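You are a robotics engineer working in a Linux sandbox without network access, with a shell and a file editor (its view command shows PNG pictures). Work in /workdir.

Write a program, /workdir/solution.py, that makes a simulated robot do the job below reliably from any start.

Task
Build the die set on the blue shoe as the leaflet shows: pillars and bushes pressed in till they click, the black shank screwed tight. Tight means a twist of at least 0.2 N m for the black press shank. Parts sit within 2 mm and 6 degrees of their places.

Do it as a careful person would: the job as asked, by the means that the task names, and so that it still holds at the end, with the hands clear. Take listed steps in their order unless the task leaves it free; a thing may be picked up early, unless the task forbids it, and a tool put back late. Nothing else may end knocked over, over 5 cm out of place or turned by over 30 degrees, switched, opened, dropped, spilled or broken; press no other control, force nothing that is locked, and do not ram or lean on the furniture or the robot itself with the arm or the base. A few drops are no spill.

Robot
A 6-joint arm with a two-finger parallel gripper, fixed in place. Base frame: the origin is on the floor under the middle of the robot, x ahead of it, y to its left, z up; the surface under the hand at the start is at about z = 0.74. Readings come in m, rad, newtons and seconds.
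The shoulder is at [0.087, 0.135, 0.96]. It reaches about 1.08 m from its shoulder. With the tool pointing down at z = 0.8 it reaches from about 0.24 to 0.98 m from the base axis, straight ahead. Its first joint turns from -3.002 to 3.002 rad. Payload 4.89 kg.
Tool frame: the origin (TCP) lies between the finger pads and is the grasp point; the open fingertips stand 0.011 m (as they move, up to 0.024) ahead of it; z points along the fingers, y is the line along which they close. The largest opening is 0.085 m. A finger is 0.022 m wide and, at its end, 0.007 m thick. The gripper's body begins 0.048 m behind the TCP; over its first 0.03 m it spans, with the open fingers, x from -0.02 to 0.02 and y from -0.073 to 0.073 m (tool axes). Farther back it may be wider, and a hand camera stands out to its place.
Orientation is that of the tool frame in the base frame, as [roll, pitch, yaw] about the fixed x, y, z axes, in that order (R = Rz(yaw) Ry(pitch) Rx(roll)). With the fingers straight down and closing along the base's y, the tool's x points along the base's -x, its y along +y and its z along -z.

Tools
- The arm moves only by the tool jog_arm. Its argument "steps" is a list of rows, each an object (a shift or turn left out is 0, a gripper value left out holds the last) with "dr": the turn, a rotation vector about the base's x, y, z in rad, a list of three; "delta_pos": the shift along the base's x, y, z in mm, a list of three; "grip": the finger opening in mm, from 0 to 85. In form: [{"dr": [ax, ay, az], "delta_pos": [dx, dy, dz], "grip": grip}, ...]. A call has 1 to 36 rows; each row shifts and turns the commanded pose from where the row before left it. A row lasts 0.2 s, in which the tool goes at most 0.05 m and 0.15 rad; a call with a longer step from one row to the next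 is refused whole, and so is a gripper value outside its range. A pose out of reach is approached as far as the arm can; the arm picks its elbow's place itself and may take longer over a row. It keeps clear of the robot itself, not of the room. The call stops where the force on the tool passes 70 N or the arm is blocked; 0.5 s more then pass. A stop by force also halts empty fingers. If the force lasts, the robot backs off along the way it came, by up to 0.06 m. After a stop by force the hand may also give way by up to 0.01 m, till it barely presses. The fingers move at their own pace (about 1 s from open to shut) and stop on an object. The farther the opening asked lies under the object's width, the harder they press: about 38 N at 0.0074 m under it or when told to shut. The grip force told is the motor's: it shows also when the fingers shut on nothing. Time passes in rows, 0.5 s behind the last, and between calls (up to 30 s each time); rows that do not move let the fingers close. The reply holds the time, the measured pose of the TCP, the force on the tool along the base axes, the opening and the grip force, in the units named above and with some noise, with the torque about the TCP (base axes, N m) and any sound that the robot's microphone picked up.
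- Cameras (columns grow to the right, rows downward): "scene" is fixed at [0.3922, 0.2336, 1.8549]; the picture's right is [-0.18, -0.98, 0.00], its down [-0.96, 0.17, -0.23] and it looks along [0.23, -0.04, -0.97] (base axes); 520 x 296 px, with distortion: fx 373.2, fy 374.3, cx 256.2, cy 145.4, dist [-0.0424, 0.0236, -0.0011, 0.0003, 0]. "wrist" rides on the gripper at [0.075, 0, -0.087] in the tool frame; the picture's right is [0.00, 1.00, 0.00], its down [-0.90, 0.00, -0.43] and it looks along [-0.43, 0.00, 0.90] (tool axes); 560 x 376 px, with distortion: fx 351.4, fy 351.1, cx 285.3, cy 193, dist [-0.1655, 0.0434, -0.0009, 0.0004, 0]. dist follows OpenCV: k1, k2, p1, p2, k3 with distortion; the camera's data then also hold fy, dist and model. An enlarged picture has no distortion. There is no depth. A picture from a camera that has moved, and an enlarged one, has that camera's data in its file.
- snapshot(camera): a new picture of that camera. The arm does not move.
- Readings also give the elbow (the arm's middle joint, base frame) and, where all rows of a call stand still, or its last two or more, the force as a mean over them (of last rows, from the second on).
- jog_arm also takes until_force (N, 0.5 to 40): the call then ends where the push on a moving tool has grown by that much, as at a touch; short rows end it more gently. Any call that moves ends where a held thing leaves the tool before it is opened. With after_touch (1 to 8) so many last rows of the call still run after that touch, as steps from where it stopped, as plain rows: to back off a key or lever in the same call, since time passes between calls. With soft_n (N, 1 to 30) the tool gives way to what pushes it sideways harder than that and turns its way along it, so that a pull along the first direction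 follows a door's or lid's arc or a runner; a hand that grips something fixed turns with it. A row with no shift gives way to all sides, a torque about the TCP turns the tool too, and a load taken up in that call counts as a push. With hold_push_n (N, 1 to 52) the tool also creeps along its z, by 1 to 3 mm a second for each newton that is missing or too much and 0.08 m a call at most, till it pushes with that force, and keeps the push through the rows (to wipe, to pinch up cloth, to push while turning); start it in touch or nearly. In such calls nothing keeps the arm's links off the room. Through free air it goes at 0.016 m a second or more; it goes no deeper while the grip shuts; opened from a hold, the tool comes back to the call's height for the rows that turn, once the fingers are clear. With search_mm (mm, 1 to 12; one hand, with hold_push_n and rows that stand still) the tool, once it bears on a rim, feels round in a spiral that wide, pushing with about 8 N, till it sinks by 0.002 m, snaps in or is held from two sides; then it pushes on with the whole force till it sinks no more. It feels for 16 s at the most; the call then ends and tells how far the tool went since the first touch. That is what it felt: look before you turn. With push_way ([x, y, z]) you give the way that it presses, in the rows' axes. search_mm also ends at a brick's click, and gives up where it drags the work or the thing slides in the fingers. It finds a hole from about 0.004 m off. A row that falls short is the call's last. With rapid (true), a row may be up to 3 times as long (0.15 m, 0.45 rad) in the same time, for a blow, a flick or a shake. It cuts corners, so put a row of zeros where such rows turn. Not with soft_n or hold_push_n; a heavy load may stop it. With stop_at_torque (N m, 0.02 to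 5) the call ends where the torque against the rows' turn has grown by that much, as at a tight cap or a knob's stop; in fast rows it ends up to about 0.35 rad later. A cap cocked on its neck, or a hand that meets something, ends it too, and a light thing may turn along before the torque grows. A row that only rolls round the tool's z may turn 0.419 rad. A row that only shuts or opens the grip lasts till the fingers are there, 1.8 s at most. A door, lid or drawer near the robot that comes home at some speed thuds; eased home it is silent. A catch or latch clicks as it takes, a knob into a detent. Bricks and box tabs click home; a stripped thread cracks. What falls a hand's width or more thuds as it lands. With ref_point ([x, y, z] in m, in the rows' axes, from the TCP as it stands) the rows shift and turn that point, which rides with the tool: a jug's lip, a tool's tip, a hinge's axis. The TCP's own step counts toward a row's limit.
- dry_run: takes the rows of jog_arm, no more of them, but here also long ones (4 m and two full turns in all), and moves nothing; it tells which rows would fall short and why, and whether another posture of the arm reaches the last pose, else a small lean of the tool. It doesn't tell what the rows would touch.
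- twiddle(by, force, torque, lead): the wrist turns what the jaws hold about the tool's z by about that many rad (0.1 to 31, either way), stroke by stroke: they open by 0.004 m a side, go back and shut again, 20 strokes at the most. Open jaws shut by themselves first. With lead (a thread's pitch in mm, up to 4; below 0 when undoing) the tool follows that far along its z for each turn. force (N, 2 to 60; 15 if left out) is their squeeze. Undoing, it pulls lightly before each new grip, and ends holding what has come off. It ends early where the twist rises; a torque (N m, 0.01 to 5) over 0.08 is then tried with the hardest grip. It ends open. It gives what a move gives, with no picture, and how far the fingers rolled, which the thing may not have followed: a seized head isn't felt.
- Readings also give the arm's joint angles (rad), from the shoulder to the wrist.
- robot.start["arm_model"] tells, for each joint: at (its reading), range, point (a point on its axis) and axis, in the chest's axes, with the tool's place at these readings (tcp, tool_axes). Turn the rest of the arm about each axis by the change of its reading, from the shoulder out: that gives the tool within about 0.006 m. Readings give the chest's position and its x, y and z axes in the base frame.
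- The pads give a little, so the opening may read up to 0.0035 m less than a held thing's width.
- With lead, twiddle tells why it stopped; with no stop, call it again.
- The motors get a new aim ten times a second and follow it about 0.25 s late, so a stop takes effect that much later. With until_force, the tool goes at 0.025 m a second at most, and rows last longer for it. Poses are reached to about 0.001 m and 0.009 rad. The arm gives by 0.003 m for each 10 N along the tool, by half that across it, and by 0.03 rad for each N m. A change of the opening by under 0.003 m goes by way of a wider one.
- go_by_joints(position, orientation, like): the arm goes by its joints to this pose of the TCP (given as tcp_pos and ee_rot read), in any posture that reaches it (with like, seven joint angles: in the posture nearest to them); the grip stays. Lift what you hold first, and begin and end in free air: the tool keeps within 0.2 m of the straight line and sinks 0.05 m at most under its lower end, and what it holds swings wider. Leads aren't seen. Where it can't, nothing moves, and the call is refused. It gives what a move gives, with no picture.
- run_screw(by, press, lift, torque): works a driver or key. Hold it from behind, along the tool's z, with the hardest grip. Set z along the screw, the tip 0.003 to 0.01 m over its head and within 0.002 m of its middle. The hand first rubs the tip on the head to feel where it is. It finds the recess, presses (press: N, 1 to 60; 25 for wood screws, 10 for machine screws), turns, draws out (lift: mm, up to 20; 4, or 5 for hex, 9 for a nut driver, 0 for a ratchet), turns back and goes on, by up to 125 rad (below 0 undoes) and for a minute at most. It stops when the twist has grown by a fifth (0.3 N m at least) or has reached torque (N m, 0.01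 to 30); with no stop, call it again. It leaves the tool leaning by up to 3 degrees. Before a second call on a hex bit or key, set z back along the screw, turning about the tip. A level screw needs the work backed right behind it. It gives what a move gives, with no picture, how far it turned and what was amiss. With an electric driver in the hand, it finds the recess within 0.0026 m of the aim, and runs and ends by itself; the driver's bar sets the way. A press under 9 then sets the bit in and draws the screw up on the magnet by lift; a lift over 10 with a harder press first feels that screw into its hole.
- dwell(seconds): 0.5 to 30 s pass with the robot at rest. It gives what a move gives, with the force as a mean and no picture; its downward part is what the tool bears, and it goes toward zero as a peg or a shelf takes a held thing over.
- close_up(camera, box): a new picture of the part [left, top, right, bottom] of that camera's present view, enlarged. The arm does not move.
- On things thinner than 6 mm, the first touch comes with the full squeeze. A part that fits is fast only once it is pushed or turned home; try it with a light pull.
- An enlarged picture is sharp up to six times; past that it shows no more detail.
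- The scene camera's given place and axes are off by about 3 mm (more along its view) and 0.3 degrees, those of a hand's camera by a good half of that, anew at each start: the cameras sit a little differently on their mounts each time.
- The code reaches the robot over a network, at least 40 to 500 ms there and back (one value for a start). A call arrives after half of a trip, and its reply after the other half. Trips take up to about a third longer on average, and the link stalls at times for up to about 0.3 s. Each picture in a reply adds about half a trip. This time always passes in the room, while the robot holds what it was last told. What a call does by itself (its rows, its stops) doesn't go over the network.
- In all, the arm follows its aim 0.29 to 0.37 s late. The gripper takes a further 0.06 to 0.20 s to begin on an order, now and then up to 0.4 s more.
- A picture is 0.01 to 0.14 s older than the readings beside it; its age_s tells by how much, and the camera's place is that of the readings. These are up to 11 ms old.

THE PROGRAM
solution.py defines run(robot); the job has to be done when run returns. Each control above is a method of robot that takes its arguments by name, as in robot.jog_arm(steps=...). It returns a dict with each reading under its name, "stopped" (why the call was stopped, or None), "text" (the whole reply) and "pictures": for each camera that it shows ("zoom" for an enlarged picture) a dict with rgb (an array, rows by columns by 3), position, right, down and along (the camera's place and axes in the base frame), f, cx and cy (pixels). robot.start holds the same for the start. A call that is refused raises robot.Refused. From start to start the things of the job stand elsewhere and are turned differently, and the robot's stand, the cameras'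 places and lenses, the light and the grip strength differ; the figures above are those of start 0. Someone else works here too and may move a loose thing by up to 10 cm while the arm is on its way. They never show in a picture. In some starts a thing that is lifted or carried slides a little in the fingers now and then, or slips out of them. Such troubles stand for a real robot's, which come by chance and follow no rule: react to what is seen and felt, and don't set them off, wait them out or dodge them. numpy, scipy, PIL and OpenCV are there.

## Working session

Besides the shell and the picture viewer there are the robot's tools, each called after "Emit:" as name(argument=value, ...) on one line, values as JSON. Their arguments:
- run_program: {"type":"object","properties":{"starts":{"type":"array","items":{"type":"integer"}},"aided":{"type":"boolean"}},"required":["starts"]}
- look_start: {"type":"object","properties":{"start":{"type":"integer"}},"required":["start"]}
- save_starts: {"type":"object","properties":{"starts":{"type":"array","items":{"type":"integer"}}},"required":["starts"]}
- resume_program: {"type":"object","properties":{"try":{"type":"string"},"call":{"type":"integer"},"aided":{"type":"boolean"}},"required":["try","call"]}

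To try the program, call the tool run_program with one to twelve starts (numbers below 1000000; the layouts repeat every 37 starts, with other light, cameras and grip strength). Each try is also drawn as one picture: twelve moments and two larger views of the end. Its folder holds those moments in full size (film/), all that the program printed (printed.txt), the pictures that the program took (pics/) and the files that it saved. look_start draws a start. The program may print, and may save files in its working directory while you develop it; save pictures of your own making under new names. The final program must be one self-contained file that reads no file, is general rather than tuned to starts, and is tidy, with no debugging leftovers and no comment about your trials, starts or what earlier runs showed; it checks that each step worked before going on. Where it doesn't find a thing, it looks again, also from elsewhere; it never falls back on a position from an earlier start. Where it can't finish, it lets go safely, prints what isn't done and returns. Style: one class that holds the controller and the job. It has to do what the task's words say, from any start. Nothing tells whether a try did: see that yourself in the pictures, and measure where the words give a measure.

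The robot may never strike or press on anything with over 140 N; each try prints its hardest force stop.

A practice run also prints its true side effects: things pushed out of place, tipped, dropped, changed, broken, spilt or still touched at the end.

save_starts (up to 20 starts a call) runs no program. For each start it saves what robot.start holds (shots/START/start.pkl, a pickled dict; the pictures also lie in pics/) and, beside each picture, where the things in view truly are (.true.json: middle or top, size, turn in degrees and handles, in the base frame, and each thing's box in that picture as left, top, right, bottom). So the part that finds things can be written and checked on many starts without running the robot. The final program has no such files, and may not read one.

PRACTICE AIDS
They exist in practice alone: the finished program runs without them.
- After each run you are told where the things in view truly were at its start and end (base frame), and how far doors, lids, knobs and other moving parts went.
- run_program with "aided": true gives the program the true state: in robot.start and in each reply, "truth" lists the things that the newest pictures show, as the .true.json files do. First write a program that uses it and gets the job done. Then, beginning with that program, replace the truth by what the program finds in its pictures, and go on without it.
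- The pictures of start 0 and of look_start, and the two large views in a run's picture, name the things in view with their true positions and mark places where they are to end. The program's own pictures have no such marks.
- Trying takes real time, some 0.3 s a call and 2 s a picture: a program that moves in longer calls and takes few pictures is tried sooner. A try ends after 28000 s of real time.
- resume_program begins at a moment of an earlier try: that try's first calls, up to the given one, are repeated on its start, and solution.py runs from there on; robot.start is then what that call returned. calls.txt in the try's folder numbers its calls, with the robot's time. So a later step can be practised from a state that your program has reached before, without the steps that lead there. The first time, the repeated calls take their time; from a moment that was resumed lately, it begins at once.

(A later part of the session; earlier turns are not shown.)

```bash
cd /workdir && cat src/c_geom.py src/d_class.py
```

```text
def cells_of(points):
    """The indices of the bench's cells under points."""
    return tuple(np.clip((points[..., :2] - CORNER) / CELL, 0, np.subtract(CELLS, 1)).astype(int).T)


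def turn(vector):
    return Rotation.from_rotvec(vector).as_matrix()


def turn_of(matrix):
    return Rotation.from_matrix(matrix).as_rotvec()


def unit(vectors):
    return vectors / np.maximum(np.linalg.norm(vectors, axis=-1, keepdims=True), 1e-12)


def pose(position=(0, 0, 0), rotation=np.eye(3)):
    matrix = np.eye(4)
    matrix[:3, :3], matrix[:3, 3] = rotation, position
    return matrix


def upright(x, y, z, yaw=0.0):
    return pose((x, y, z), turn(UP * yaw))


def inverse(frame):
    return pose(-frame[:3, 3] @ frame[:3, :3], frame[:3, :3].T)


def raised(frame, rise):
    return pose(UP * rise) @ frame


def backed(tool, distance):
    return tool @ pose(-UP * distance)


def angle_between(first, second):
    return np.arccos(np.clip((np.sum(first[:3, :3] * second[:3, :3]) - 1) / 2, -1, 1))


def wrap(angle, period=2 * np.pi):
    return (angle + period / 2) % period - period / 2


def yaw_of(frame):
    return np.arctan2(frame[1, 0], frame[0, 0])


def apply(frame, points):
    return np.asarray(points, float) @ frame[:3, :3].T + frame[:3, 3]


@cache
def solids(kind):
    """A shape as cylinders (radius, None, z0, z1) and boxes (half length, half width, z0, z1)."""
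    shape = SHAPES[kind]
    if kind in PLATES:
        length, width, height = np.array(shape['size']) * MM
        return [(length / 2, width / 2, 0.0, height)]
    corners = np.array(shape['outline']) * MM
    return [(max(a[0], b[0]), None, a[1], b[1]) for a, b in zip(corners, corners[1:]) if b[1] > a[1]]


def height_of(kind):
    return max(solid[3] for solid in solids(kind))


def radius_of(kind):
    return max(np.hypot(solid[0], solid[1] or 0) for solid in solids(kind))


def reach_of(kind):
    """The distance from a shape's middle to its farthest corner."""
    return np.hypot(radius_of(kind), height_of(kind) / 2)


def overturned(kind, frame):
    """The frame of a shape that fills the same space upside down."""
    return frame @ pose(UP * height_of(kind), OVER)


def middle_of(kind, frame):
    return apply(frame, UP * height_of(kind) / 2)


def skin(pieces, spacing):
    """Points on the surfaces of solids."""
    found = []
    for a, b, z0, z1 in pieces:
        halves = np.array([a, b or a, (z1 - z0) / 2])
        grid = np.array(list(product(*[np.linspace(-1, 1, 2 * int(np.ceil(half / spacing)) + 1) for half in halves])))
        grid = grid[np.abs(grid).max(1) == 1]
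        if b is None:
            grid[:, :2] = unit(grid[:, :2]) * np.abs(grid[:, :2]).max(1, keepdims=True)
        found.append(grid * halves + UP * (z0 + z1) / 2)
    return np.vstack(found)


@cache
def skin_of(kind):
    return skin(solids(kind), 9 * MM)


def rests(kind):
    """The rotations in which a shape can rest on a level surface, the upright one first."""
    if kind in PLATES:
        return [np.eye(3)] + [OVER, turn((0, np.pi / 2, 0)), turn((np.pi / 2, 0, 0))] * (kind in STEPS)
    volumes, middles = np.array([(a * a * (z1 - z0), (z0 + z1) / 2) for a, _, z0, z1 in solids(kind)]).T
    radius, z = np.array(SHAPES[kind]['outline']).T * MM
    tilts = np.radians(np.arange(0, 180.1, 0.5))
    heights = (np.outer(np.sin(tilts), radius) - np.outer(np.cos(tilts), z - np.average(middles, weights=volumes))).max(1)
    stable = (heights <= minimum_filter1d(heights, 9)) & ((tilts < 1.6) | (kind not in REVERSIBLE))
    return [turn((0, tilt, 0)) for tilt in tilts[stable]]


def leanings(kind, step):
    """Rotations, about a step apart, in which a shape may lean on something."""
    if kind not in PLATES:
        return [turn((0, tilt, 0)) for tilt in np.arange(step, np.pi / 2 if kind in REVERSIBLE else np.pi, step)]
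    return [turn((*tilt, 0)) @ rest for tilt in product(1.5 * step * np.arange(-4, 5), repeat=2)
            if 0 < np.hypot(*tilt) < 0.025 / reach_of(kind) for rest in rests(kind)[:2]]


def oddness(kind, frame):
    """How much better an overturned plate has to match than an upright one."""
    return 0.04 * (kind in PLATES and frame[2, 2] < 0.5)


def headings(kind, rotation, step):
    """The turns about the vertical, about a step apart, that make a shape in this rotation look different."""
    alike = abs(rotation[2, 2]) > 0.5 if kind in PLATES else kind in REVERSIBLE and abs(rotation[2, 2]) < 0.01
    span = np.pi if alike else 2 * np.pi
    swing = 1.0 if kind in PLATES else np.hypot(*rotation[:2, 2])
    return np.linspace(0, span, int(span * swing / step) + 1, endpoint=False)


def distance_to(bodies, points):
    """Signed distance of each point from the nearest of the bodies, given as (frame, solids)."""
    nearest = np.full(points.shape[:-1], 1.0)
    for frame, pieces in bodies:
        x, y, z = np.moveaxis((points - frame[:3, 3]) @ frame[:3, :3], -1, 0)
        for a, b, z0, z1 in pieces:
            gaps = [np.hypot(x, y) - a] if b is None else [np.abs(x) - a, np.abs(y) - b]
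            gaps = np.array(gaps + [np.maximum(z0 - z, z - z1)])
            nearest = np.minimum(nearest, np.linalg.norm(np.maximum(gaps, 0), axis=0) + np.minimum(gaps.max(0), 0))
    return nearest


def hidden(bodies, points, eye, grow):
    """Which of the points the bodies, widened by grow, hide from the eye."""
    result = np.zeros(len(points), bool)
    for frame, pieces in bodies:
        start = (points - frame[:3, 3]) @ frame[:3, :3]
        way = (eye - points) @ frame[:3, :3] + 1e-12
        for a, b, z0, z1 in pieces:
            if z1 - z0 <= -2 * grow:
                continue
            slabs = [(2, z0 - grow, z1 + grow)]
            enter, leave = np.zeros(len(points)), np.ones(len(points))
            if b is None:
                square = (way[:, :2] ** 2).sum(1)
                middle = -(start[:, :2] * way[:, :2]).sum(1) / square
                half = middle ** 2 - ((start[:, :2] ** 2).sum(1) - (a + grow) ** 2) / square
                half = np.sqrt(np.maximum(half, 0))
                enter, leave = np.maximum(enter, middle - half), np.minimum(leave, middle + half)
            else:
                slabs += [(0, -a - grow, a + grow), (1, -b - grow, b + grow)]
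            for axis, low, high in slabs:
                ends = (np.array([[low], [high]]) - start[:, axis]) / way[:, axis]
                enter, leave = np.maximum(enter, ends.min(0)), np.minimum(leave, ends.max(0))
            result |= leave > enter
    return result


def ring(x, y, z, radius, spacing):
    """Points, tangents and outward normals of a level circle."""
    angles = np.linspace(0, 2 * np.pi, max(12, int(2 * np.pi * radius / spacing)), endpoint=False)
    outward = np.c_[np.cos(angles), np.sin(angles), 0 * angles]
    return (x, y, z) + radius * outward, np.cross(UP, outward), outward


def border(half_length, half_width, z, corner, spacing):
    """Points, tangents and outward normals along the straight sides of a level rectangle."""
    points, normals = [], []
    for axis, across, along in ((0, half_length, half_width), (1, half_width, half_length)):
        for side in (-1, 1):
            steps = np.linspace(corner - along, along - corner, max(3, int(2 * (along - corner) / spacing)))
            normal = np.eye(3)[axis] * side
            points.append(normal * across + np.outer(steps, np.eye(3)[1 - axis]) + UP * z)
            normals.append(np.tile(normal, (len(steps), 1)))
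    normals = np.vstack(normals)
    return np.vstack(points), np.cross(UP, normals), normals


def edges(kind, eye, spacing, fine):
    """Points and tangents of the edges that a shape shows to an eye in its own frame.

    Only a fine model tells the two edges of a chamfer apart.
    """
    shape, height, found = SHAPES[kind], height_of(kind), []

    def add(points, tangents, *normals):
        facing = np.max([(unit(eye - points) * normal).sum(1) for normal in normals], axis=0) > 0.03
        found.append((points[facing], tangents[facing]))

    if kind in PLATES:
        half_length, half_width, _, _ = solids(kind)[0]
        for z, face in ((height, UP), (0.0, -UP)):
            points, tangents, outward = border(half_length, half_width, z, shape['corner'] * MM, 2 * spacing)
            add(points, tangents, outward, face)
        holes = np.array(shape['holes']).reshape(-1, 4) * MM
    else:
        corners = np.array(((0, 0), *shape['outline'], (0, shape['outline'][-1][1]))) * MM
        for before, (radius, z), after in zip(corners, corners[1:], corners[2:]):
            sides = np.array([(radius, z) - before, after - (radius, z)])
            if not fine and np.linalg.norm(sides, axis=1).min() < 1.6 * MM and abs(sides[:, 0]).min() > 0:
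                continue
            points, tangents, outward = ring(0, 0, z, radius, spacing)
            add(points, tangents, *[outward * dz - UP * dr for dr, dz in unit(sides)])
            if sides[1, 0] == 0 and np.hypot(*eye[:2]) > 1.3 * radius:
                levels = np.arange(z + spacing / 2, after[1], spacing)
                for sign in (-1, 1):
                    angle = np.arctan2(eye[1], eye[0]) + sign * np.arccos(radius / np.hypot(*eye[:2]))
                    line = radius * np.array([np.cos(angle), np.sin(angle), 0]) + np.outer(levels, UP)
                    found.append((line, np.tile(UP, (len(line), 1))))
        holes = np.array([(0, 0, *shape['bore'])] if 'bore' in shape else []).reshape(-1, 4) * MM
    points, tangents = (np.vstack(column) for column in zip(*found))
    shown = ~hidden([(np.eye(4), solids(kind))], points, eye, -0.4 * MM)
    found = [(points[shown], tangents[shown])]
    for x, y, radius, chamfer in holes:
        for z, face in ((height, UP), (0.0, -UP)):
            add(*ring(x, y, z, radius + (chamfer if fine else chamfer / 2), spacing)[:2], face)
            if fine and chamfer:
                points, tangents, outward = ring(x, y, z - face[2] * chamfer, radius, spacing)
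                add(points, tangents, np.where(((eye - points) @ face > 0)[:, None], unit(face - outward), 0))
    return tuple(np.vstack(column) for column in zip(*found))


def thin_edges(image, blur):
    """Strength (0 to 1) and normal angle of the colour edges of an image, one pixel wide."""
    smooth = cv2.GaussianBlur(image, (0, 0), blur)
    gx, gy = (cv2.Sobel(smooth, cv2.CV_32F, *order, scale=1 / 8) for order in ((1, 0), (0, 1)))
    xx, yy, xy = (gx * gx).mean(2), (gy * gy).mean(2), (gx * gy).mean(2)
    size = np.sqrt((xx + yy + np.hypot(xx - yy, 2 * xy)) / 2)
    angle = np.arctan2(2 * xy, xx - yy) / 2
    v, u = np.indices(size.shape, dtype=np.float32)
    for sign in (-1, 1):
        beside = cv2.remap(size, u + sign * np.cos(angle), v + sign * np.sin(angle), cv2.INTER_LINEAR)
        u_peak = size >= beside if sign < 0 else u_peak & (size > beside)
    return np.where(u_peak, edge_strength(size), 0).astype(np.float32), angle


def edge_strength(slope):
    return slope ** 2 / (slope ** 2 + 0.025 ** 2)


def edge_channels(strength, angle, slack):
    """For each of eight normal directions, how well an edge within slack pixels fits it."""
    channels = []
    for k in range(8):
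        layer = strength * np.clip((np.cos(2 * angle - k * np.pi / 4) - 0.55) / 0.35, 0, 1).astype(np.float32)
        spread = layer
        for radius in range(1, int(2 * slack) + 1):
            disc = cv2.getStructuringElement(cv2.MORPH_ELLIPSE, (2 * radius + 1,) * 2)
            spread = np.maximum(spread, cv2.dilate(layer, disc) * np.float32(np.exp(-0.5 * (radius / slack) ** 2)))
        channels.append(spread)
    return (np.array(channels) * 255).astype(np.uint8)


def channel_of(normals):
    return np.round(np.arctan2(normals[:, 1], normals[:, 0]) / (np.pi / 8)).astype(int) % 8


def cheapest(options, surcharge):
    """Of (cost, option) pairs, the option whose cost plus surcharge is least, and that sum."""
    best, least = None, BLOCKED
    for cost, option in sorted(options, key=lambda pair: pair[0]):
        if cost >= least - 0.05:
            break
        total = cost + surcharge(option)
        if total < least:
            best, least = option, total
    return best, least


def tool_rotation(yaw, lean=0.0):
    """Fingers down and leaning towards the heading yaw, with the camera on the side they lean from."""
    return turn(UP * yaw) @ turn((0, -lean, 0)) @ OVER


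def tilt_of(tool):
    return np.arccos(np.clip(-tool[2, 2], -1, 1))


def fingertip(opening):
    """How far the fingertips stand ahead of the tool's origin."""
    return np.interp(opening / MM, (0, 16, 30, 50, 70, 85), (23.9, 24.2, 23.5, 20.8, 16.2, 11)) * MM


def lowest_tip(tool, opening):
    return tool[2, 3] + tool[2, 2] * fingertip(opening) - abs(tool[2, 0]) * 11 * MM


def hand_bodies(tool, opening):
    """The hand as boxes and cylinders: ten of the fingers, then its body, its camera and the wrist."""
    tip, half, boxes = fingertip(opening) / MM, opening / MM / 2, []
    for side in (-1, 1):
        boxes += [(0, side * (half + 3.5), 11, 3.5, tip - 38, tip), (0, side * (half + 10), 8, 3.5, tip - 38, tip - 6),
                  (0, side * (half + 8), 19.5, 8, -60, tip - 38), (0, side * (half + 22), 14, 10, -70, tip - 42),
                  (0, side * 48, 14, 20, -100, -58)]
    boxes += [(0, 0, 20, 30, -110, -48), (80, 0, 16, 14, -124, -90), (52, 0, 16, 6, -135, -108),
              (-42, 0, 13, 16, -126, -88)]
    bodies = [(tool @ pose((x * MM, y * MM, 0)), [tuple(np.array(box) * MM)]) for x, y, *box in boxes]
    return bodies + [(tool, [(39 * MM, None, -200 * MM, -105 * MM), (50 * MM, None, -300 * MM, -190 * MM)])]


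@cache
def hand_points(opening_mm):
    """Points on the hand in the tool's frame, densest on the fingertips, and a margin for each."""
    points, margins = [], []
    for index, (frame, pieces) in enumerate(hand_bodies(np.eye(4), opening_mm * MM)):
        spacing, margin = (6, 0) if index in (0, 1, 5, 6) else (12, 2) if index < 14 else (25, 5)
        points.append(apply(frame, skin(pieces, spacing * MM)))
        margins += [margin * MM] * len(points[-1])
    return np.vstack(points), np.array(margins)


@cache
def grip_zone(kind):
    """The stretch of a turned part's axis along which it is as wide as the fingers take it."""
    return np.percentile([solid[2:] for solid in solids(kind) if abs(2 * solid[0] - STEPS[kind].width) < MM], (0, 100))


def in_fingers(kind, x, z, pitch):
    """The frame, in the tool's, of a part whose holding point lies at x, z between the pads."""
    return pose((x, 0, z), tool_rotation(0, pitch).T) @ pose(-UP * STEPS[kind].hold)


def holds(kind, pitch, up=None):
    """Ways, with costs, to have a part between the pads at a pitch. For a part that doesn't stand, up is the
    vertical in the tool's x and z. A leaning fingertip takes the part near its lower corner, which has to stay high.
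    """
    step, axis = STEPS[kind], -np.array([np.sin(pitch), np.cos(pitch)])
    corner = np.array([np.clip(-15 * (axis if up is None else up)[0], -7, 7) * MM, fingertip(step.width)])
< truncated lines 350-582 >
...st in costs), 80 + sum(costs) / 1000)
        route, cost = cheapest(routes, risk)
        self.note('travel', len(route), cost, quiet=cost < 4)  #D
        if not self.glide(*[tool for tool, before in zip(route, [None] + route)
                            if before is None or not np.allclose(tool, before)], grip=grip, rest=1):
            self.say('hindered')  #D
            self.check_grip()
            raise Setback('the arm was stopped on its way')

    # ---------------------------------------------------------------- seeing

    def view_of(self, picture):
        """A picture with its camera. The camera's place is steadier than one reading, so it sets the tool's."""
        axes = Rotation.from_matrix(np.c_[picture['right'], picture['down'], picture['along']]).as_matrix()
        frame = pose(picture['position'], axes)
        self.mountings.append(inverse(self.tool) @ frame)
        mean = np.mean(self.mountings, axis=0)
        self.mounting = pose(mean[:3, 3], Rotation.from_matrix(mean[:3, :3]).as_matrix())
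        self.tool = frame @ inverse(self.mounting)
        return Record(frame=frame, centre=np.array([picture['cx'], picture['cy']]), dist=picture.get('dist'),
                      focal=np.array([picture['f'], picture.get('fy', picture['f'])]),
                      rgb=picture['rgb'],  #D
                      image=np.log(picture['rgb'].astype(np.float32) + 25), size=np.array(picture['rgb'].shape[1::-1]),
                      fingers=hand_bodies(self.tool, self.opening)[:10], cache={},
                      known=np.zeros(picture['rgb'].shape[:2], np.uint8),
                      load=[(frame, solids(kind)) for kind, frame in self.load(self.tool)] if self.mountings[1:] else [])

    def camera(self, view):
        return view.frame @ pose(self.mount_error[:3], turn(self.mount_error[3:]))

    def project(self, view, points):
        camera = self.camera(view)
        local = (points - camera[:3, 3]) @ camera[:3, :3]
        flat = local[..., :2] / np.maximum(local[..., 2:], 1e-3)
        if view.dist is not None:
            k1, k2, p1, p2, k3 = view.dist
            x, y = flat[..., 0], flat[..., 1]
            r2 = np.minimum(x * x + y * y, 2)
            gain = 1 + r2 * (k1 + r2 * (k2 + r2 * k3))
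            flat = np.stack([x * gain + 2 * p1 * x * y + p2 * (r2 + 2 * x * x),
                             y * gain + p1 * (r2 + 2 * y * y) + 2 * p2 * x * y], -1)
        return flat * view.focal + view.centre

    def foresee(self, tool, points):
        """Where points would lie in the hand camera's picture."""
        self.lens.frame = tool @ self.mounting
        return self.project(self.lens, points)

    def look(self, points=None, margin=8 * MM):
        """A picture from the hand camera, enlarged round the points if any are given."""
        if points is not None:
            pixels = np.vstack([self.foresee(self.tool, points + margin * axis) for axis in (*np.eye(3), *-np.eye(3))])
            size = self.lens.size
            pixels = np.clip(pixels, 0, size)
            share = np.clip((np.ptp(pixels, axis=0) / size).max(), 1 / 5, 1)
            corner = np.clip((pixels.min(0) + pixels.max(0) - share * size) / 2, 0, (1 - share) * size)
            if share < 0.9:
                box = [*corner.tolist(), *(corner + share * size).tolist()]
                return self.view_of(self.robot.close_up(camera='wrist', box=box)['pictures']['zoom'])
        return self.view_of(self.robot.snapshot(camera='wrist')['pictures']['wrist'])

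    def sights(self, views, part, members=None):
        """Each member of a part's family in each view, with its place on the part and what may hide it."""
        family, found = self.family(part), []
        for view, member in product(views, members or family):
            others = self.bodies([other for other in self.resting() + family * (part is self.held) if other is not member])
            found.append(Record(view=view, kind=member.kind, offset=self.offset_of(member, part),
                                others=others + view.load * (part is not self.held)))
        return found

    def outline(self, sight, frame):
        """The edges that a sight should show: on the shape, in the picture, and their normals there."""
        view = sight.view
        eye = self.camera(view)[:3, 3]
        scale = np.linalg.norm(eye - apply(frame, UP * height_of(sight.kind))) / view.focal[0]
        local, tangents = edges(sight.kind, apply(inverse(frame), eye), max(4 * scale, 0.8 * MM), scale < 0.42 * MM)
        points = apply(frame, local)
        pixels = self.project(view, points)
        shown = (pixels > 3).all(1) & (pixels < view.size - 4).all(1)
        if shown.any():
            shown &= ~hidden(view.fingers, points, eye, 0.6 * MM)
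        if shown.any() and sight.others:
            shown[shown] = view.known[tuple(np.rint(pixels[shown]).astype(int).T[::-1])] == 0
            shown &= ~hidden(sight.others, points + 1.5 * MM * unit(eye - points), eye, -0.3 * MM)
        along = unit(self.project(view, apply(frame, local + 1e-4 * tangents)) - pixels)
        return Record(local=local[shown], pixels=pixels[shown], normals=along[shown, ::-1] * (-1, 1), scale=scale)

    def edges_near(self, view, outline, reach):
        """Offsets and strengths of the picture's edges along the normals of an outline."""
        steps = np.arange(-reach - 1.5, reach + 1.6, 0.5)
        if 'smooth' not in view.cache:
            view.cache['smooth'] = cv2.GaussianBlur(view.image, (0, 0), 0.6)
        profile = 0
        for side in (-1.5, 0, 1.5):
            spots = outline.pixels + side * outline.normals[:, ::-1] * (1, -1)
            spots = (spots[:, None] + steps[:, None] * outline.normals[:, None]).astype(np.float32)
            profile = profile + cv2.remap(view.cache['smooth'], spots, None, cv2.INTER_LINEAR,
                                          borderMode=cv2.BORDER_REPLICATE) / 3
        slope = np.sqrt(((profile[:, 2:] - profile[:, :-2]) ** 2).mean(2))
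        before, here, after = slope[:, :-2], slope[:, 1:-1], slope[:, 2:]
        peak = (here >= before) & (here > after)
        offsets = steps[2:-2] + 0.25 * (before - after) / np.minimum(before - 2 * here + after, -1e-9) * peak
        return offsets, edge_strength(here) * peak

    def motions(self, sight, place, values, outline):
        """How the points of an outline move in the picture with each of the values that place a part."""
        return np.stack([self.project(sight.view, apply(place(values + axis * 1e-5) @ sight.offset, outline.local))
                         - outline.pixels for axis in np.eye(len(values))], -1) / 1e-5

    def search(self, sights, place, values, spans, slack):
        """The values within spans for which place(values) puts the most edges where the pictures have them,
        and a score for them. Where a view marks edges as known, they don't count."""
        grids = [np.arange(-round(span / step), round(span / step) + 1) * step for span, step in spans]
        trials = np.stack(np.meshgrid(*grids, indexing='ij')).reshape(len(grids), -1).astype(np.float32)
        total = -1e-3 * np.linalg.norm(trials, axis=0)
        for sight in sights:
            view, outline = sight.view, self.outline(sight, place(values) @ sight.offset)
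            pixels = float(np.clip(round(2 * slack / outline.scale) / 2, 1, 4))
            if pixels not in view.cache:
                strength, angle = thin_edges(view.image, 0.8)
                view.cache[pixels] = edge_channels(strength * (view.known == 0), angle, pixels)
            moves = self.motions(sight, place, values, outline).astype(np.float32)
            starts, channels = (outline.pixels[..., None] + 0.5).astype(np.float32), channel_of(outline.normals)
            for chunk in np.array_split(np.arange(len(moves)), len(moves) * len(total) // 200000 + 1):
                spots = np.clip((starts[chunk] + moves[chunk] @ trials).astype(np.int32), 0, view.size[:, None] - 1)
                total += view.cache[pixels][channels[chunk, None], spots[:, 1], spots[:, 0]].sum(0) / 255 - 0.3 * len(chunk)
        return values + trials[:, total.argmax()], total.max()

    def polish(self, sights, place, values, spread, widths=(2.5, 1.5, 1.0, 0.8), fewest=30):
        """Refines values by least squares on the nearest edges. Gives them, and how well the edges match,
        less half of what chance would give; that is 0 unless the fewest points allowed are in sight."""
        first, prior, quality = values, np.diag(1 / np.square(spread)), 0.0
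        for width in widths:
            rows = []
            for sight in sights:
                outline = self.outline(sight, place(values) @ sight.offset)
                if len(outline.local):
                    rows.append((*self.edges_near(sight.view, outline, max(np.ceil(2.5 * width), 8)),
                                 (self.motions(sight, place, values, outline) * outline.normals[..., None]).sum(1)))
            if sum(len(row[0]) for row in rows) < fewest:
                return values, 0.0
            offsets, strengths, motions = (np.vstack(column) for column in zip(*rows))
            change = np.zeros(len(values))
            for _ in range(6):
                miss = offsets - (motions @ change)[:, None]
                weights = strengths * np.exp(-0.5 * (miss / width) ** 2)
                support = weights.sum(1) + 1e-9
                trust = 0.2 * support / (support + 0.15)
                change = np.linalg.solve(motions.T @ (motions * trust[:, None]) + prior, prior @ (first - values)
                                         + motions.T @ (trust * (weights * offsets).sum(1) / support))
            values = values + change
            before, here, after = ((strengths * np.exp(-0.5 * ((miss - shift) / 1.2) ** 2)).max(1).mean()
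                                   for shift in (-5, 0, 5))
            quality = here - (before + after) / 4
        return values, quality

    def slider(self, part, frame):
        """Places a part by up to six values: shifts along x, y and z, and turns of its middle about z, y and x."""
        middle = middle_of(part.kind, frame)

        def place(values):
            values = np.concatenate([values, np.zeros(6 - len(values))])
            return pose(middle + values[:3], turn(values[:2:-1])) @ pose(-middle) @ frame
        return place

    def measure(self, part, views, play):
        """Measures a part that stands within play of where it is thought to be; gives its frame and quality."""
        frame, sights = self.frame_of(part), self.sights(views, part)
        swing = (part.kind in PLATES or abs(frame[2, 2]) < 0.99) / max(radius_of(part.kind), height_of(part.kind) / 2)
        place, values = self.slider(part, frame), np.zeros(4)
        for span, slack in ((play, max(play / 8, 0.5 * MM)), (1.2 * MM, 0.3 * MM)):
            spans = [(span, slack), (span, slack), (0, 1), (span * swing, slack * (swing or 1))]
            values = self.search(sights, place, values, spans, slack)[0]
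        values, quality = self.polish(sights, place, values, (MM, MM, 1e-6, MM * swing + 1e-6))
        self.note('measure', part.kind, values / MM, quality, views=views, sights=sights, frame=place(values))  #D
        return place(values), quality

    def viewpoint(self, target, distance, rotation):
        return pose(target - rotation @ apply(self.mounting, UP * distance), rotation)

    def top_edges(self, part):
        frame = self.frame_of(part)
        return self.plan_view(part, pose(rotation=frame[:3, :3]))[0] + frame[:3, 3]

    def go_to_see(self, points, handy=None, unlike=None):
        """Goes to a pose from which the points show well: the handy one if that will do, and on another side
        than the pose unlike."""
        points = points[::len(points) // 100 + 1]
        centre, size = points.mean(0), np.linalg.norm(np.ptp(points, axis=0))
        others, heading = self.bodies(self.resting()), np.arctan2(centre[1], centre[0])
        options = [] if handy is None else [(0.0, handy)]
        for yaw, lean, farther, aside in product(np.arange(-3, 4) * np.pi / 4, (0, 0.3, 0.6), (0, 0.06, 0.12),
                                                 (0, -0.4, 0.4) if self.held else (0,)):
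            rotation, distance = tool_rotation(heading + yaw, lean), 0.19 + size / 4 + farther
            tool = self.viewpoint(centre + distance * rotation @ (-0.12, aside, 0), distance, rotation)
            detour = angle_between(tool, self.aim if handy is None else handy)
            options.append((0.4 + 0.15 * detour + lean + 5 * farther + abs(aside), tool))

        def drawback(tool):
            cost = self.hazard(tool, self.opening, 10 * MM, loaded=True)
            if cost < BLOCKED:
                pixels = self.foresee(tool, points)
                screens = hand_bodies(tool, self.opening)[:10] + [(at, solids(kind)) for kind, at in self.load(tool)]
                lost = hidden(others + screens, points, self.lens.frame[:3, 3], -0.5 * MM)
                cost += 8 * max(0, np.mean(lost | (pixels < 10).any(1) | (pixels > self.lens.size - 10).any(1)) - 0.3)
            return cost + 3 * (unlike is not None and angle_between(tool, unlike) < 0.6)
        tool = cheapest(options, drawback)[0]
        if tool is None:
            raise Setback(f'there is no place from which to look at {centre.round(2)}')
        self.travel(tool)

    def calibrate(self, shoe):
        """Finds how the hand camera sits on its mount from pictures of the shoe taken from several sides."""
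        centre = apply(shoe.frame, UP * height_of('shoe'))
        heading, views = np.arctan2(centre[1], centre[0]), []
        for yaw, lean, nearest in ((-1.5, 0, 0.22), (0, 0.4, 0.3), (0, -0.25, 0.24), (0, 0, 0.2), (1.5, 0, 0.22),
                                   (2.4, 0, 0.22)):
            rotation = tool_rotation(heading + yaw, lean)
            tool, cost = cheapest([(10 * farther, self.viewpoint(centre, nearest + farther, rotation))
                                   for farther in (0, 0.03, 0.06, 0.1)], lambda tool: self.hazard(tool, 0, 10 * MM))
            if cost < 2:
                self.travel(tool)
                views.append(self.look(self.points_of(shoe)))
        slide = self.slider(shoe, shoe.frame)

        def place(values):
            self.mount_error = values[4:]
            return slide(values[:4])
        sights = self.sights(views, shoe)
        values, quality = self.polish(sights, place, np.zeros(10), [3 * MM, 3 * MM, 1e-6, 0.02] + [3 * MM] * 3 + [0.005] * 3,
                                      (12, 10, 8, 6, 4, 3, 2, 1.5, 1, 0.8, 0.8))
        self.calibrated = len(views) >= 3 and quality > 0.4
        shoe.frame = place(values * self.calibrated)
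        self.note('calibrated', values / MM, quality, shoe.frame[:3, 3] / MM, np.degrees(yaw_of(shoe.frame)), len(views), views=views, sights=sights, frame=shoe.frame)  #D
```

```bash
cd /workdir && sed -n 345,365p src/c_geom.py; sed -n 1,225p src/d_class.py
```

```text
    """Ways, with costs, to have a part between the pads at a pitch. For a part that doesn't stand, up is the
    vertical in the tool's x and z. A leaning fingertip takes the part near its lower corner, which has to stay high.
    """
    step, axis = STEPS[kind], -np.array([np.sin(pitch), np.cos(pitch)])
    corner = np.array([np.clip(-15 * (axis if up is None else up)[0], -7, 7) * MM, fingertip(step.width)])
    if kind in PLATES:
        # Upside down, a plate is held as near to its top as otherwise to its foot.
        side = np.sign(np.cos(pitch))
        corner[0] *= side
        sunk = corner - axis * (side * (11 * MM - abs(corner[0])) * abs(axis[0])
                                + (side < 0) * (height_of(kind) - 2 * step.hold))
        found = [(0.05 * abs(shift), sunk + shift * MM * axis[::-1] * (-1, 1)) for shift in (0, -12, 12, -24, 24)]
    elif up is None:
        found = [(0.25 * abs(x) + 0.4 * rise, corner + (x * MM, 0) - rise * MM * axis)
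                 for x, rise in product((0, -5, 5), (0, 5.5))
                 if abs(corner[0] + x * MM) < 8 * MM and step.hold + rise * MM < grip_zone(kind)[1] - 3 * MM]
    else:
        found = [(0.2 * (10 - depth) + 3 * abs(share - 0.5),
                  corner + depth * MM * up + (step.hold - np.interp(share, (0, 1), grip_zone(kind))) * axis)
                 for depth, share in product((10, 7, 4.5, 3, 1.5, 0.5), (0.5, 0.25, 0.75))]
    return [(cost, np.r_[place, pitch]) for cost, place in found]


class Setback(Exception):
    """A step did not work out; the message says what was seen or felt."""


class Impasse(Exception):
    """The job can't go on."""


class DieSetBuilder:
    """Holds the arm's controller, what is known of the bench, and the job.

    A part's frame is given in that of what carries it: the tool, another part or (carrier None) the
    room. It is None while the part's place isn't known; last is then where it went missing.
    """

    def __init__(self, robot):
        self.robot = robot
        self.clicks = self.pops = 0
        self.read(robot.start)
        self.aim = self.tool
        self.home = self.tool
        model = robot.start['arm_model']
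        joints, axes = np.array(model['point']), np.array(model['axis'])
        links = np.linalg.norm(np.cross(np.diff(joints, axis=0), axes[1]), axis=1)
        self.arm = Record(base=joints[0] + robot.start['chest position'], offset=(joints[6] - joints[0]) @ axes[1],
                          upper=links[2], fore=links[3], hand=(model['tcp'] - joints[5]) @ axes[6],
                          wrist=np.linalg.norm(np.cross(joints[6] - joints[5], axes[6])))
        self.mountings = []
        self.mount_error = np.zeros(6)
        self.lens = self.view_of(robot.start['pictures']['wrist'])
        kinds = ['shoe', *STANDS] + [kind for kind, step in STEPS.items() for _ in step.spots]
        self.parts = [Record(number=number, kind=kind, frame=None, carrier=None, last=None)
                      for number, kind in enumerate(kinds)]
        self.held = None
        self.clutter = np.zeros(CELLS)
        self.fixtures = None
        self.front = 0.6
        self.doubted = []
        self.fumbled = []
        self.surveys = 0
        self.calibrated = False

    # ---------------------------------------------------------------- what is where

    def root_of(self, part):
        return part if part.carrier is None else self.root_of(part.carrier)

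    def family(self, part):
        """A part and all that has been seated on it."""
        return [part] + [member for other in self.parts if other.carrier is part for member in self.family(other)]

    def offset_of(self, member, part):
        return np.eye(4) if member is part else self.offset_of(member.carrier, part) @ member.frame

    def frame_of(self, part):
        root = self.root_of(part)
        return (self.tool if root is self.held else np.eye(4)) @ root.frame @ self.offset_of(part, root)

    def resting(self):
        """The parts that are known to stand somewhere on the bench."""
        return [part for part in self.parts
                if self.root_of(part).frame is not None and self.root_of(part) is not self.held]

    def missing(self):
        return [part for part in self.parts if part.frame is None and part.kind not in STANDS]

    def lose(self, part):
        part.last = middle_of(part.kind, self.frame_of(part))
        part.frame, part.carrier = None, None
        self.held = None if part is self.held else self.held

    def points_of(self, part):
        return apply(self.frame_of(part), skin_of(part.kind))

    def laid(self, part, rotation, spot=(0, 0), floor=0.0, yaw=0.0):
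        """The frame of a part in this rotation whose middle is over a spot and whose lowest point is on a floor."""
        frame = pose(rotation=turn(UP * yaw) @ rotation) @ pose(-UP * height_of(part.kind) / 2)
        lowest = min(apply(frame @ self.offset_of(member, part), skin_of(member.kind))[:, 2].min()
                     for member in self.family(part))
        return pose((*spot[:2], floor - lowest)) @ frame

    def bodies(self, parts):
        return [(self.frame_of(part), solids(part.kind)) for part in parts]

    def load(self, tool):
        """The kinds and frames of what the hand holds, were it at this pose."""
        return [(member.kind, tool @ self.held.frame @ self.offset_of(member, self.held))
                for member in (self.family(self.held) if self.held else ())]

    # ---------------------------------------------------------------- moving

    def read(self, reply):
        self.reply = reply  #D
        self.tool = pose(reply['tcp_pos'], Rotation.from_euler('xyz', reply['ee_rot']).as_matrix())
        self.force = np.array(reply.get('mean force', reply['force']))
        self.opening = reply['opening']
        self.moment, self.grip_force = np.array(reply['moment']), reply['grip_force']
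        heard = ' '.join(re.findall('heard:.*', reply['text']))
        self.note('HEARD', heard, quiet=not heard)  #D
        self.clicks += 'snap' in heard or 'click' in heard
        self.pops += 'pop' in heard
        return reply

    def posture(self, tool):
        """The arm's heading for a pose of the tool, whether it gets there, and points along its last links."""
        arm = self.arm
        wrist = tool[:3, 3] - arm.hand * tool[:3, 2] - arm.base
        heading = np.arctan2(wrist[1], wrist[0]) - np.arcsin(min(1.0, arm.offset / np.hypot(*wrist[:2])))
        across = np.array([-np.sin(heading), np.cos(heading), 0])
        link = unit(np.cross(tool[:3, 2], across))
        joint = wrist - arm.wrist * link
        end = joint - arm.offset * across
        stretch = np.linalg.norm(end)
        along = (arm.upper ** 2 - arm.fore ** 2 + stretch ** 2) / (2 * stretch)
        elbow = (end * along + np.cross(end, across) * np.sqrt(max(arm.upper ** 2 - along ** 2, 0))) / stretch
        spine = [np.linspace(*ends) for ends in ((wrist, joint, 4), (joint + 0.02 * across, end, 6), (end, elbow, 12))]
        roll = np.arctan2(tool[:3, 1] @ link, -tool[:3, 0] @ link)
        return Record(heading=heading, spine=np.vstack(spine) + arm.base,
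                      reached=0.25 < stretch < arm.upper + arm.fore - 0.008 and abs(roll) < 2.88)

    def path(self, start, end, step):
        """Poses along the straight way from start to end, rolling the way that the last joint can."""
        yaws = []
        for tool in (start, end):
            heading = self.posture(tool).heading
            yaws.append(heading + wrap(np.arctan2(-tool[0, 1], tool[1, 1]) - heading))
        first, last = (turn(-UP * yaw) @ tool[:3, :3] for yaw, tool in zip(yaws, (start, end)))
        tilt, shift, roll = turn_of(last @ first.T), end[:3, 3] - start[:3, 3], yaws[1] - yaws[0]
        count = int(np.ceil(max(np.linalg.norm(shift) / step, (abs(roll) + np.linalg.norm(tilt)) / 0.145, 1)))
        return [pose(start[:3, 3] + share * shift, turn(UP * (yaws[0] + share * roll)) @ turn(share * tilt) @ first)
                for share in np.arange(1, count + 1) / count]

    def jog(self, rows, **options):
        """Runs rows as they are. Where the call may have moved the aim, it is taken from the readings."""
        reply = self.read(self.robot.jog_arm(steps=rows, **options))
        if reply['stopped'] or 'hold_push_n' in options:
            self.aim = raised(self.tool, -self.force[2] * 0.3 * MM)
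        return reply

    def glide(self, *goals, step=0.045, grip=None, rest=0, **options):
        """Moves through the goals in straight lines and tells whether it got there unhindered."""
        rows = []
        for goal in goals:
            for following in self.path(self.aim, goal, step):
                rows.append({'delta_pos': ((following[:3, 3] - self.aim[:3, 3]) / MM).tolist(),
                             'dr': turn_of(following[:3, :3] @ self.aim[:3, :3].T).tolist()})
                self.aim = following
        rows += [STILL] * rest
        if grip is not None:
            rows[0] = dict(rows[0], grip=grip / MM)
        return not any(self.jog(rows[k:k + 36], **options)['stopped'] for k in range(0, len(rows), 36))

    def set_grip(self, opening):
        self.jog([{'grip': min(opening / MM, 85)}])

    def push_down(self, force, **options):
        self.jog([STILL] * 8, hold_push_n=force, push_way=[0, 0, -1], **options)

    def settle(self, goal, point=(0, 0, 0), within=0.35 * MM):
        """Corrects the aim till a point that rides with the tool is where it would be at the goal."""
        for _ in range(8):
            miss = apply(goal, point) - apply(self.tool, point)
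            twist = turn_of(goal[:3, :3] @ self.tool[:3, :3].T)
            self.note('   settle', miss / MM, twist / MM, quiet=within > 0.4 * MM)  #D
            if np.hypot(*miss[:2]) < within and abs(miss[2]) < 0.8 * MM and np.linalg.norm(twist) < 0.006:
                break
            twist *= np.linalg.norm(twist) > 0.004
            shift = np.clip(miss - np.cross(twist, self.tool[:3, :3] @ point), -3 * MM, 3 * MM)
            self.glide(pose(self.aim[:3, 3] + 0.8 * shift, turn(0.8 * twist) @ self.aim[:3, :3]))

    def crowding(self, points, margins, scale, parts, target=None):
        """A cost for how near points come to the parts and to the clutter. It is BLOCKED where they touch
        the bench or a part; the target may be approached freely."""
        bottoms = points[:, 2] - margins - TABLE
        cost = BLOCKED * (bottoms.min() < 0.7 * MM)
        for part in parts:
            frame = self.frame_of(part)
            extent = np.hypot(radius_of(part.kind), height_of(part.kind)) + 4 * scale
            near = ((points - frame[:3, 3]) ** 2).sum(1) < (extent + margins) ** 2
            if near.any():
                gap = (distance_to([(frame, solids(part.kind))], points[near]) - margins[near]).min()
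                cost += BLOCKED * (gap < 0.7 * MM) + np.exp(-max(gap, 0) / scale) * (self.root_of(part) is not target)
        return cost + 10 * np.sqrt(np.mean(bottoms < self.clutter[cells_of(points)]))

    def hazard(self, tool, opening, scale=6 * MM, target=None, loaded=False):
        """The cost of having the arm at a pose, with what it holds if loaded."""
        posture = self.posture(tool)
        if not posture.reached:
            return BLOCKED
        points, margins = hand_points(round(opening / MM))
        cargo = [apply(frame, skin_of(kind)) for kind, frame in self.load(tool) if loaded]
        points = np.vstack([posture.spine, apply(tool, points), *cargo])
        margins = np.r_[np.full(len(posture.spine), 0.05), margins]
        return self.crowding(points, np.pad(margins, (0, len(points) - len(margins))), scale, self.resting(), target)

    def lifted(self, tool, level, straight):
        """A pose taken straight up, or back along the fingers, till hand and load are this high over the bench."""
        points = [apply(tool, hand_points(0)[0])] + [apply(frame, skin_of(kind)) for kind, frame in self.load(tool)]
        rise = max(0.0, TABLE + level - np.vstack(points)[:, 2].min())
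        return raised(tool, rise) if straight else backed(tool, -rise / tool[2, 2])

    def travel(self, goal, grip=None):
        """Goes to a pose by the lowest of several routes that keeps clear of things."""
        routes = [(0.0, [goal])] if np.linalg.norm(goal[:3, 3] - self.aim[:3, 3]) < 0.09 else []
        levels = (0.15, 0.2) if self.missing() else (0.04, 0.07, 0.1, 0.15, 0.2)
        for level, straight, inward in product(levels, (True, False), (False, True)):
            ends = [self.lifted(tool, level, straight) for tool in (self.aim, goal)]
            inner = [pose((min(0.0, 0.78 - tool[0, 3]), 0, 0)) @ tool for tool in ends if inward]
            if (straight or max(map(tilt_of, ends)) > 0.1) and (not inward or max(tool[0, 3] for tool in ends) > 0.8):
                routes.append((8 * level + 0.2 * inward + 0.1 * straight, [ends[0], *inner, ends[1], goal]))

        def risk(route):
            poses = [tool for ends in zip([self.aim] + route, route) for tool in self.path(*ends, 0.025)]
            costs = [self.hazard(tool, max(self.opening, grip or 0), 10 * MM, loaded=True) for tool in poses[:-1]]
            return min(sum(min(cost, 30) for cost in costs), 80 + sum(costs) / 1000)
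        route, cost = cheapest(routes, risk)
        self.note('travel', len(route), cost, quiet=cost < 4)  #D
        if not self.glide(*[tool for tool, before in zip(route, [None] + route)
                            if before is None or not np.allclose(tool, before)], grip=grip, rest=1):
            self.say('hindered')  #D
            self.check_grip()
            raise Setback('the arm was stopped on its way')
```

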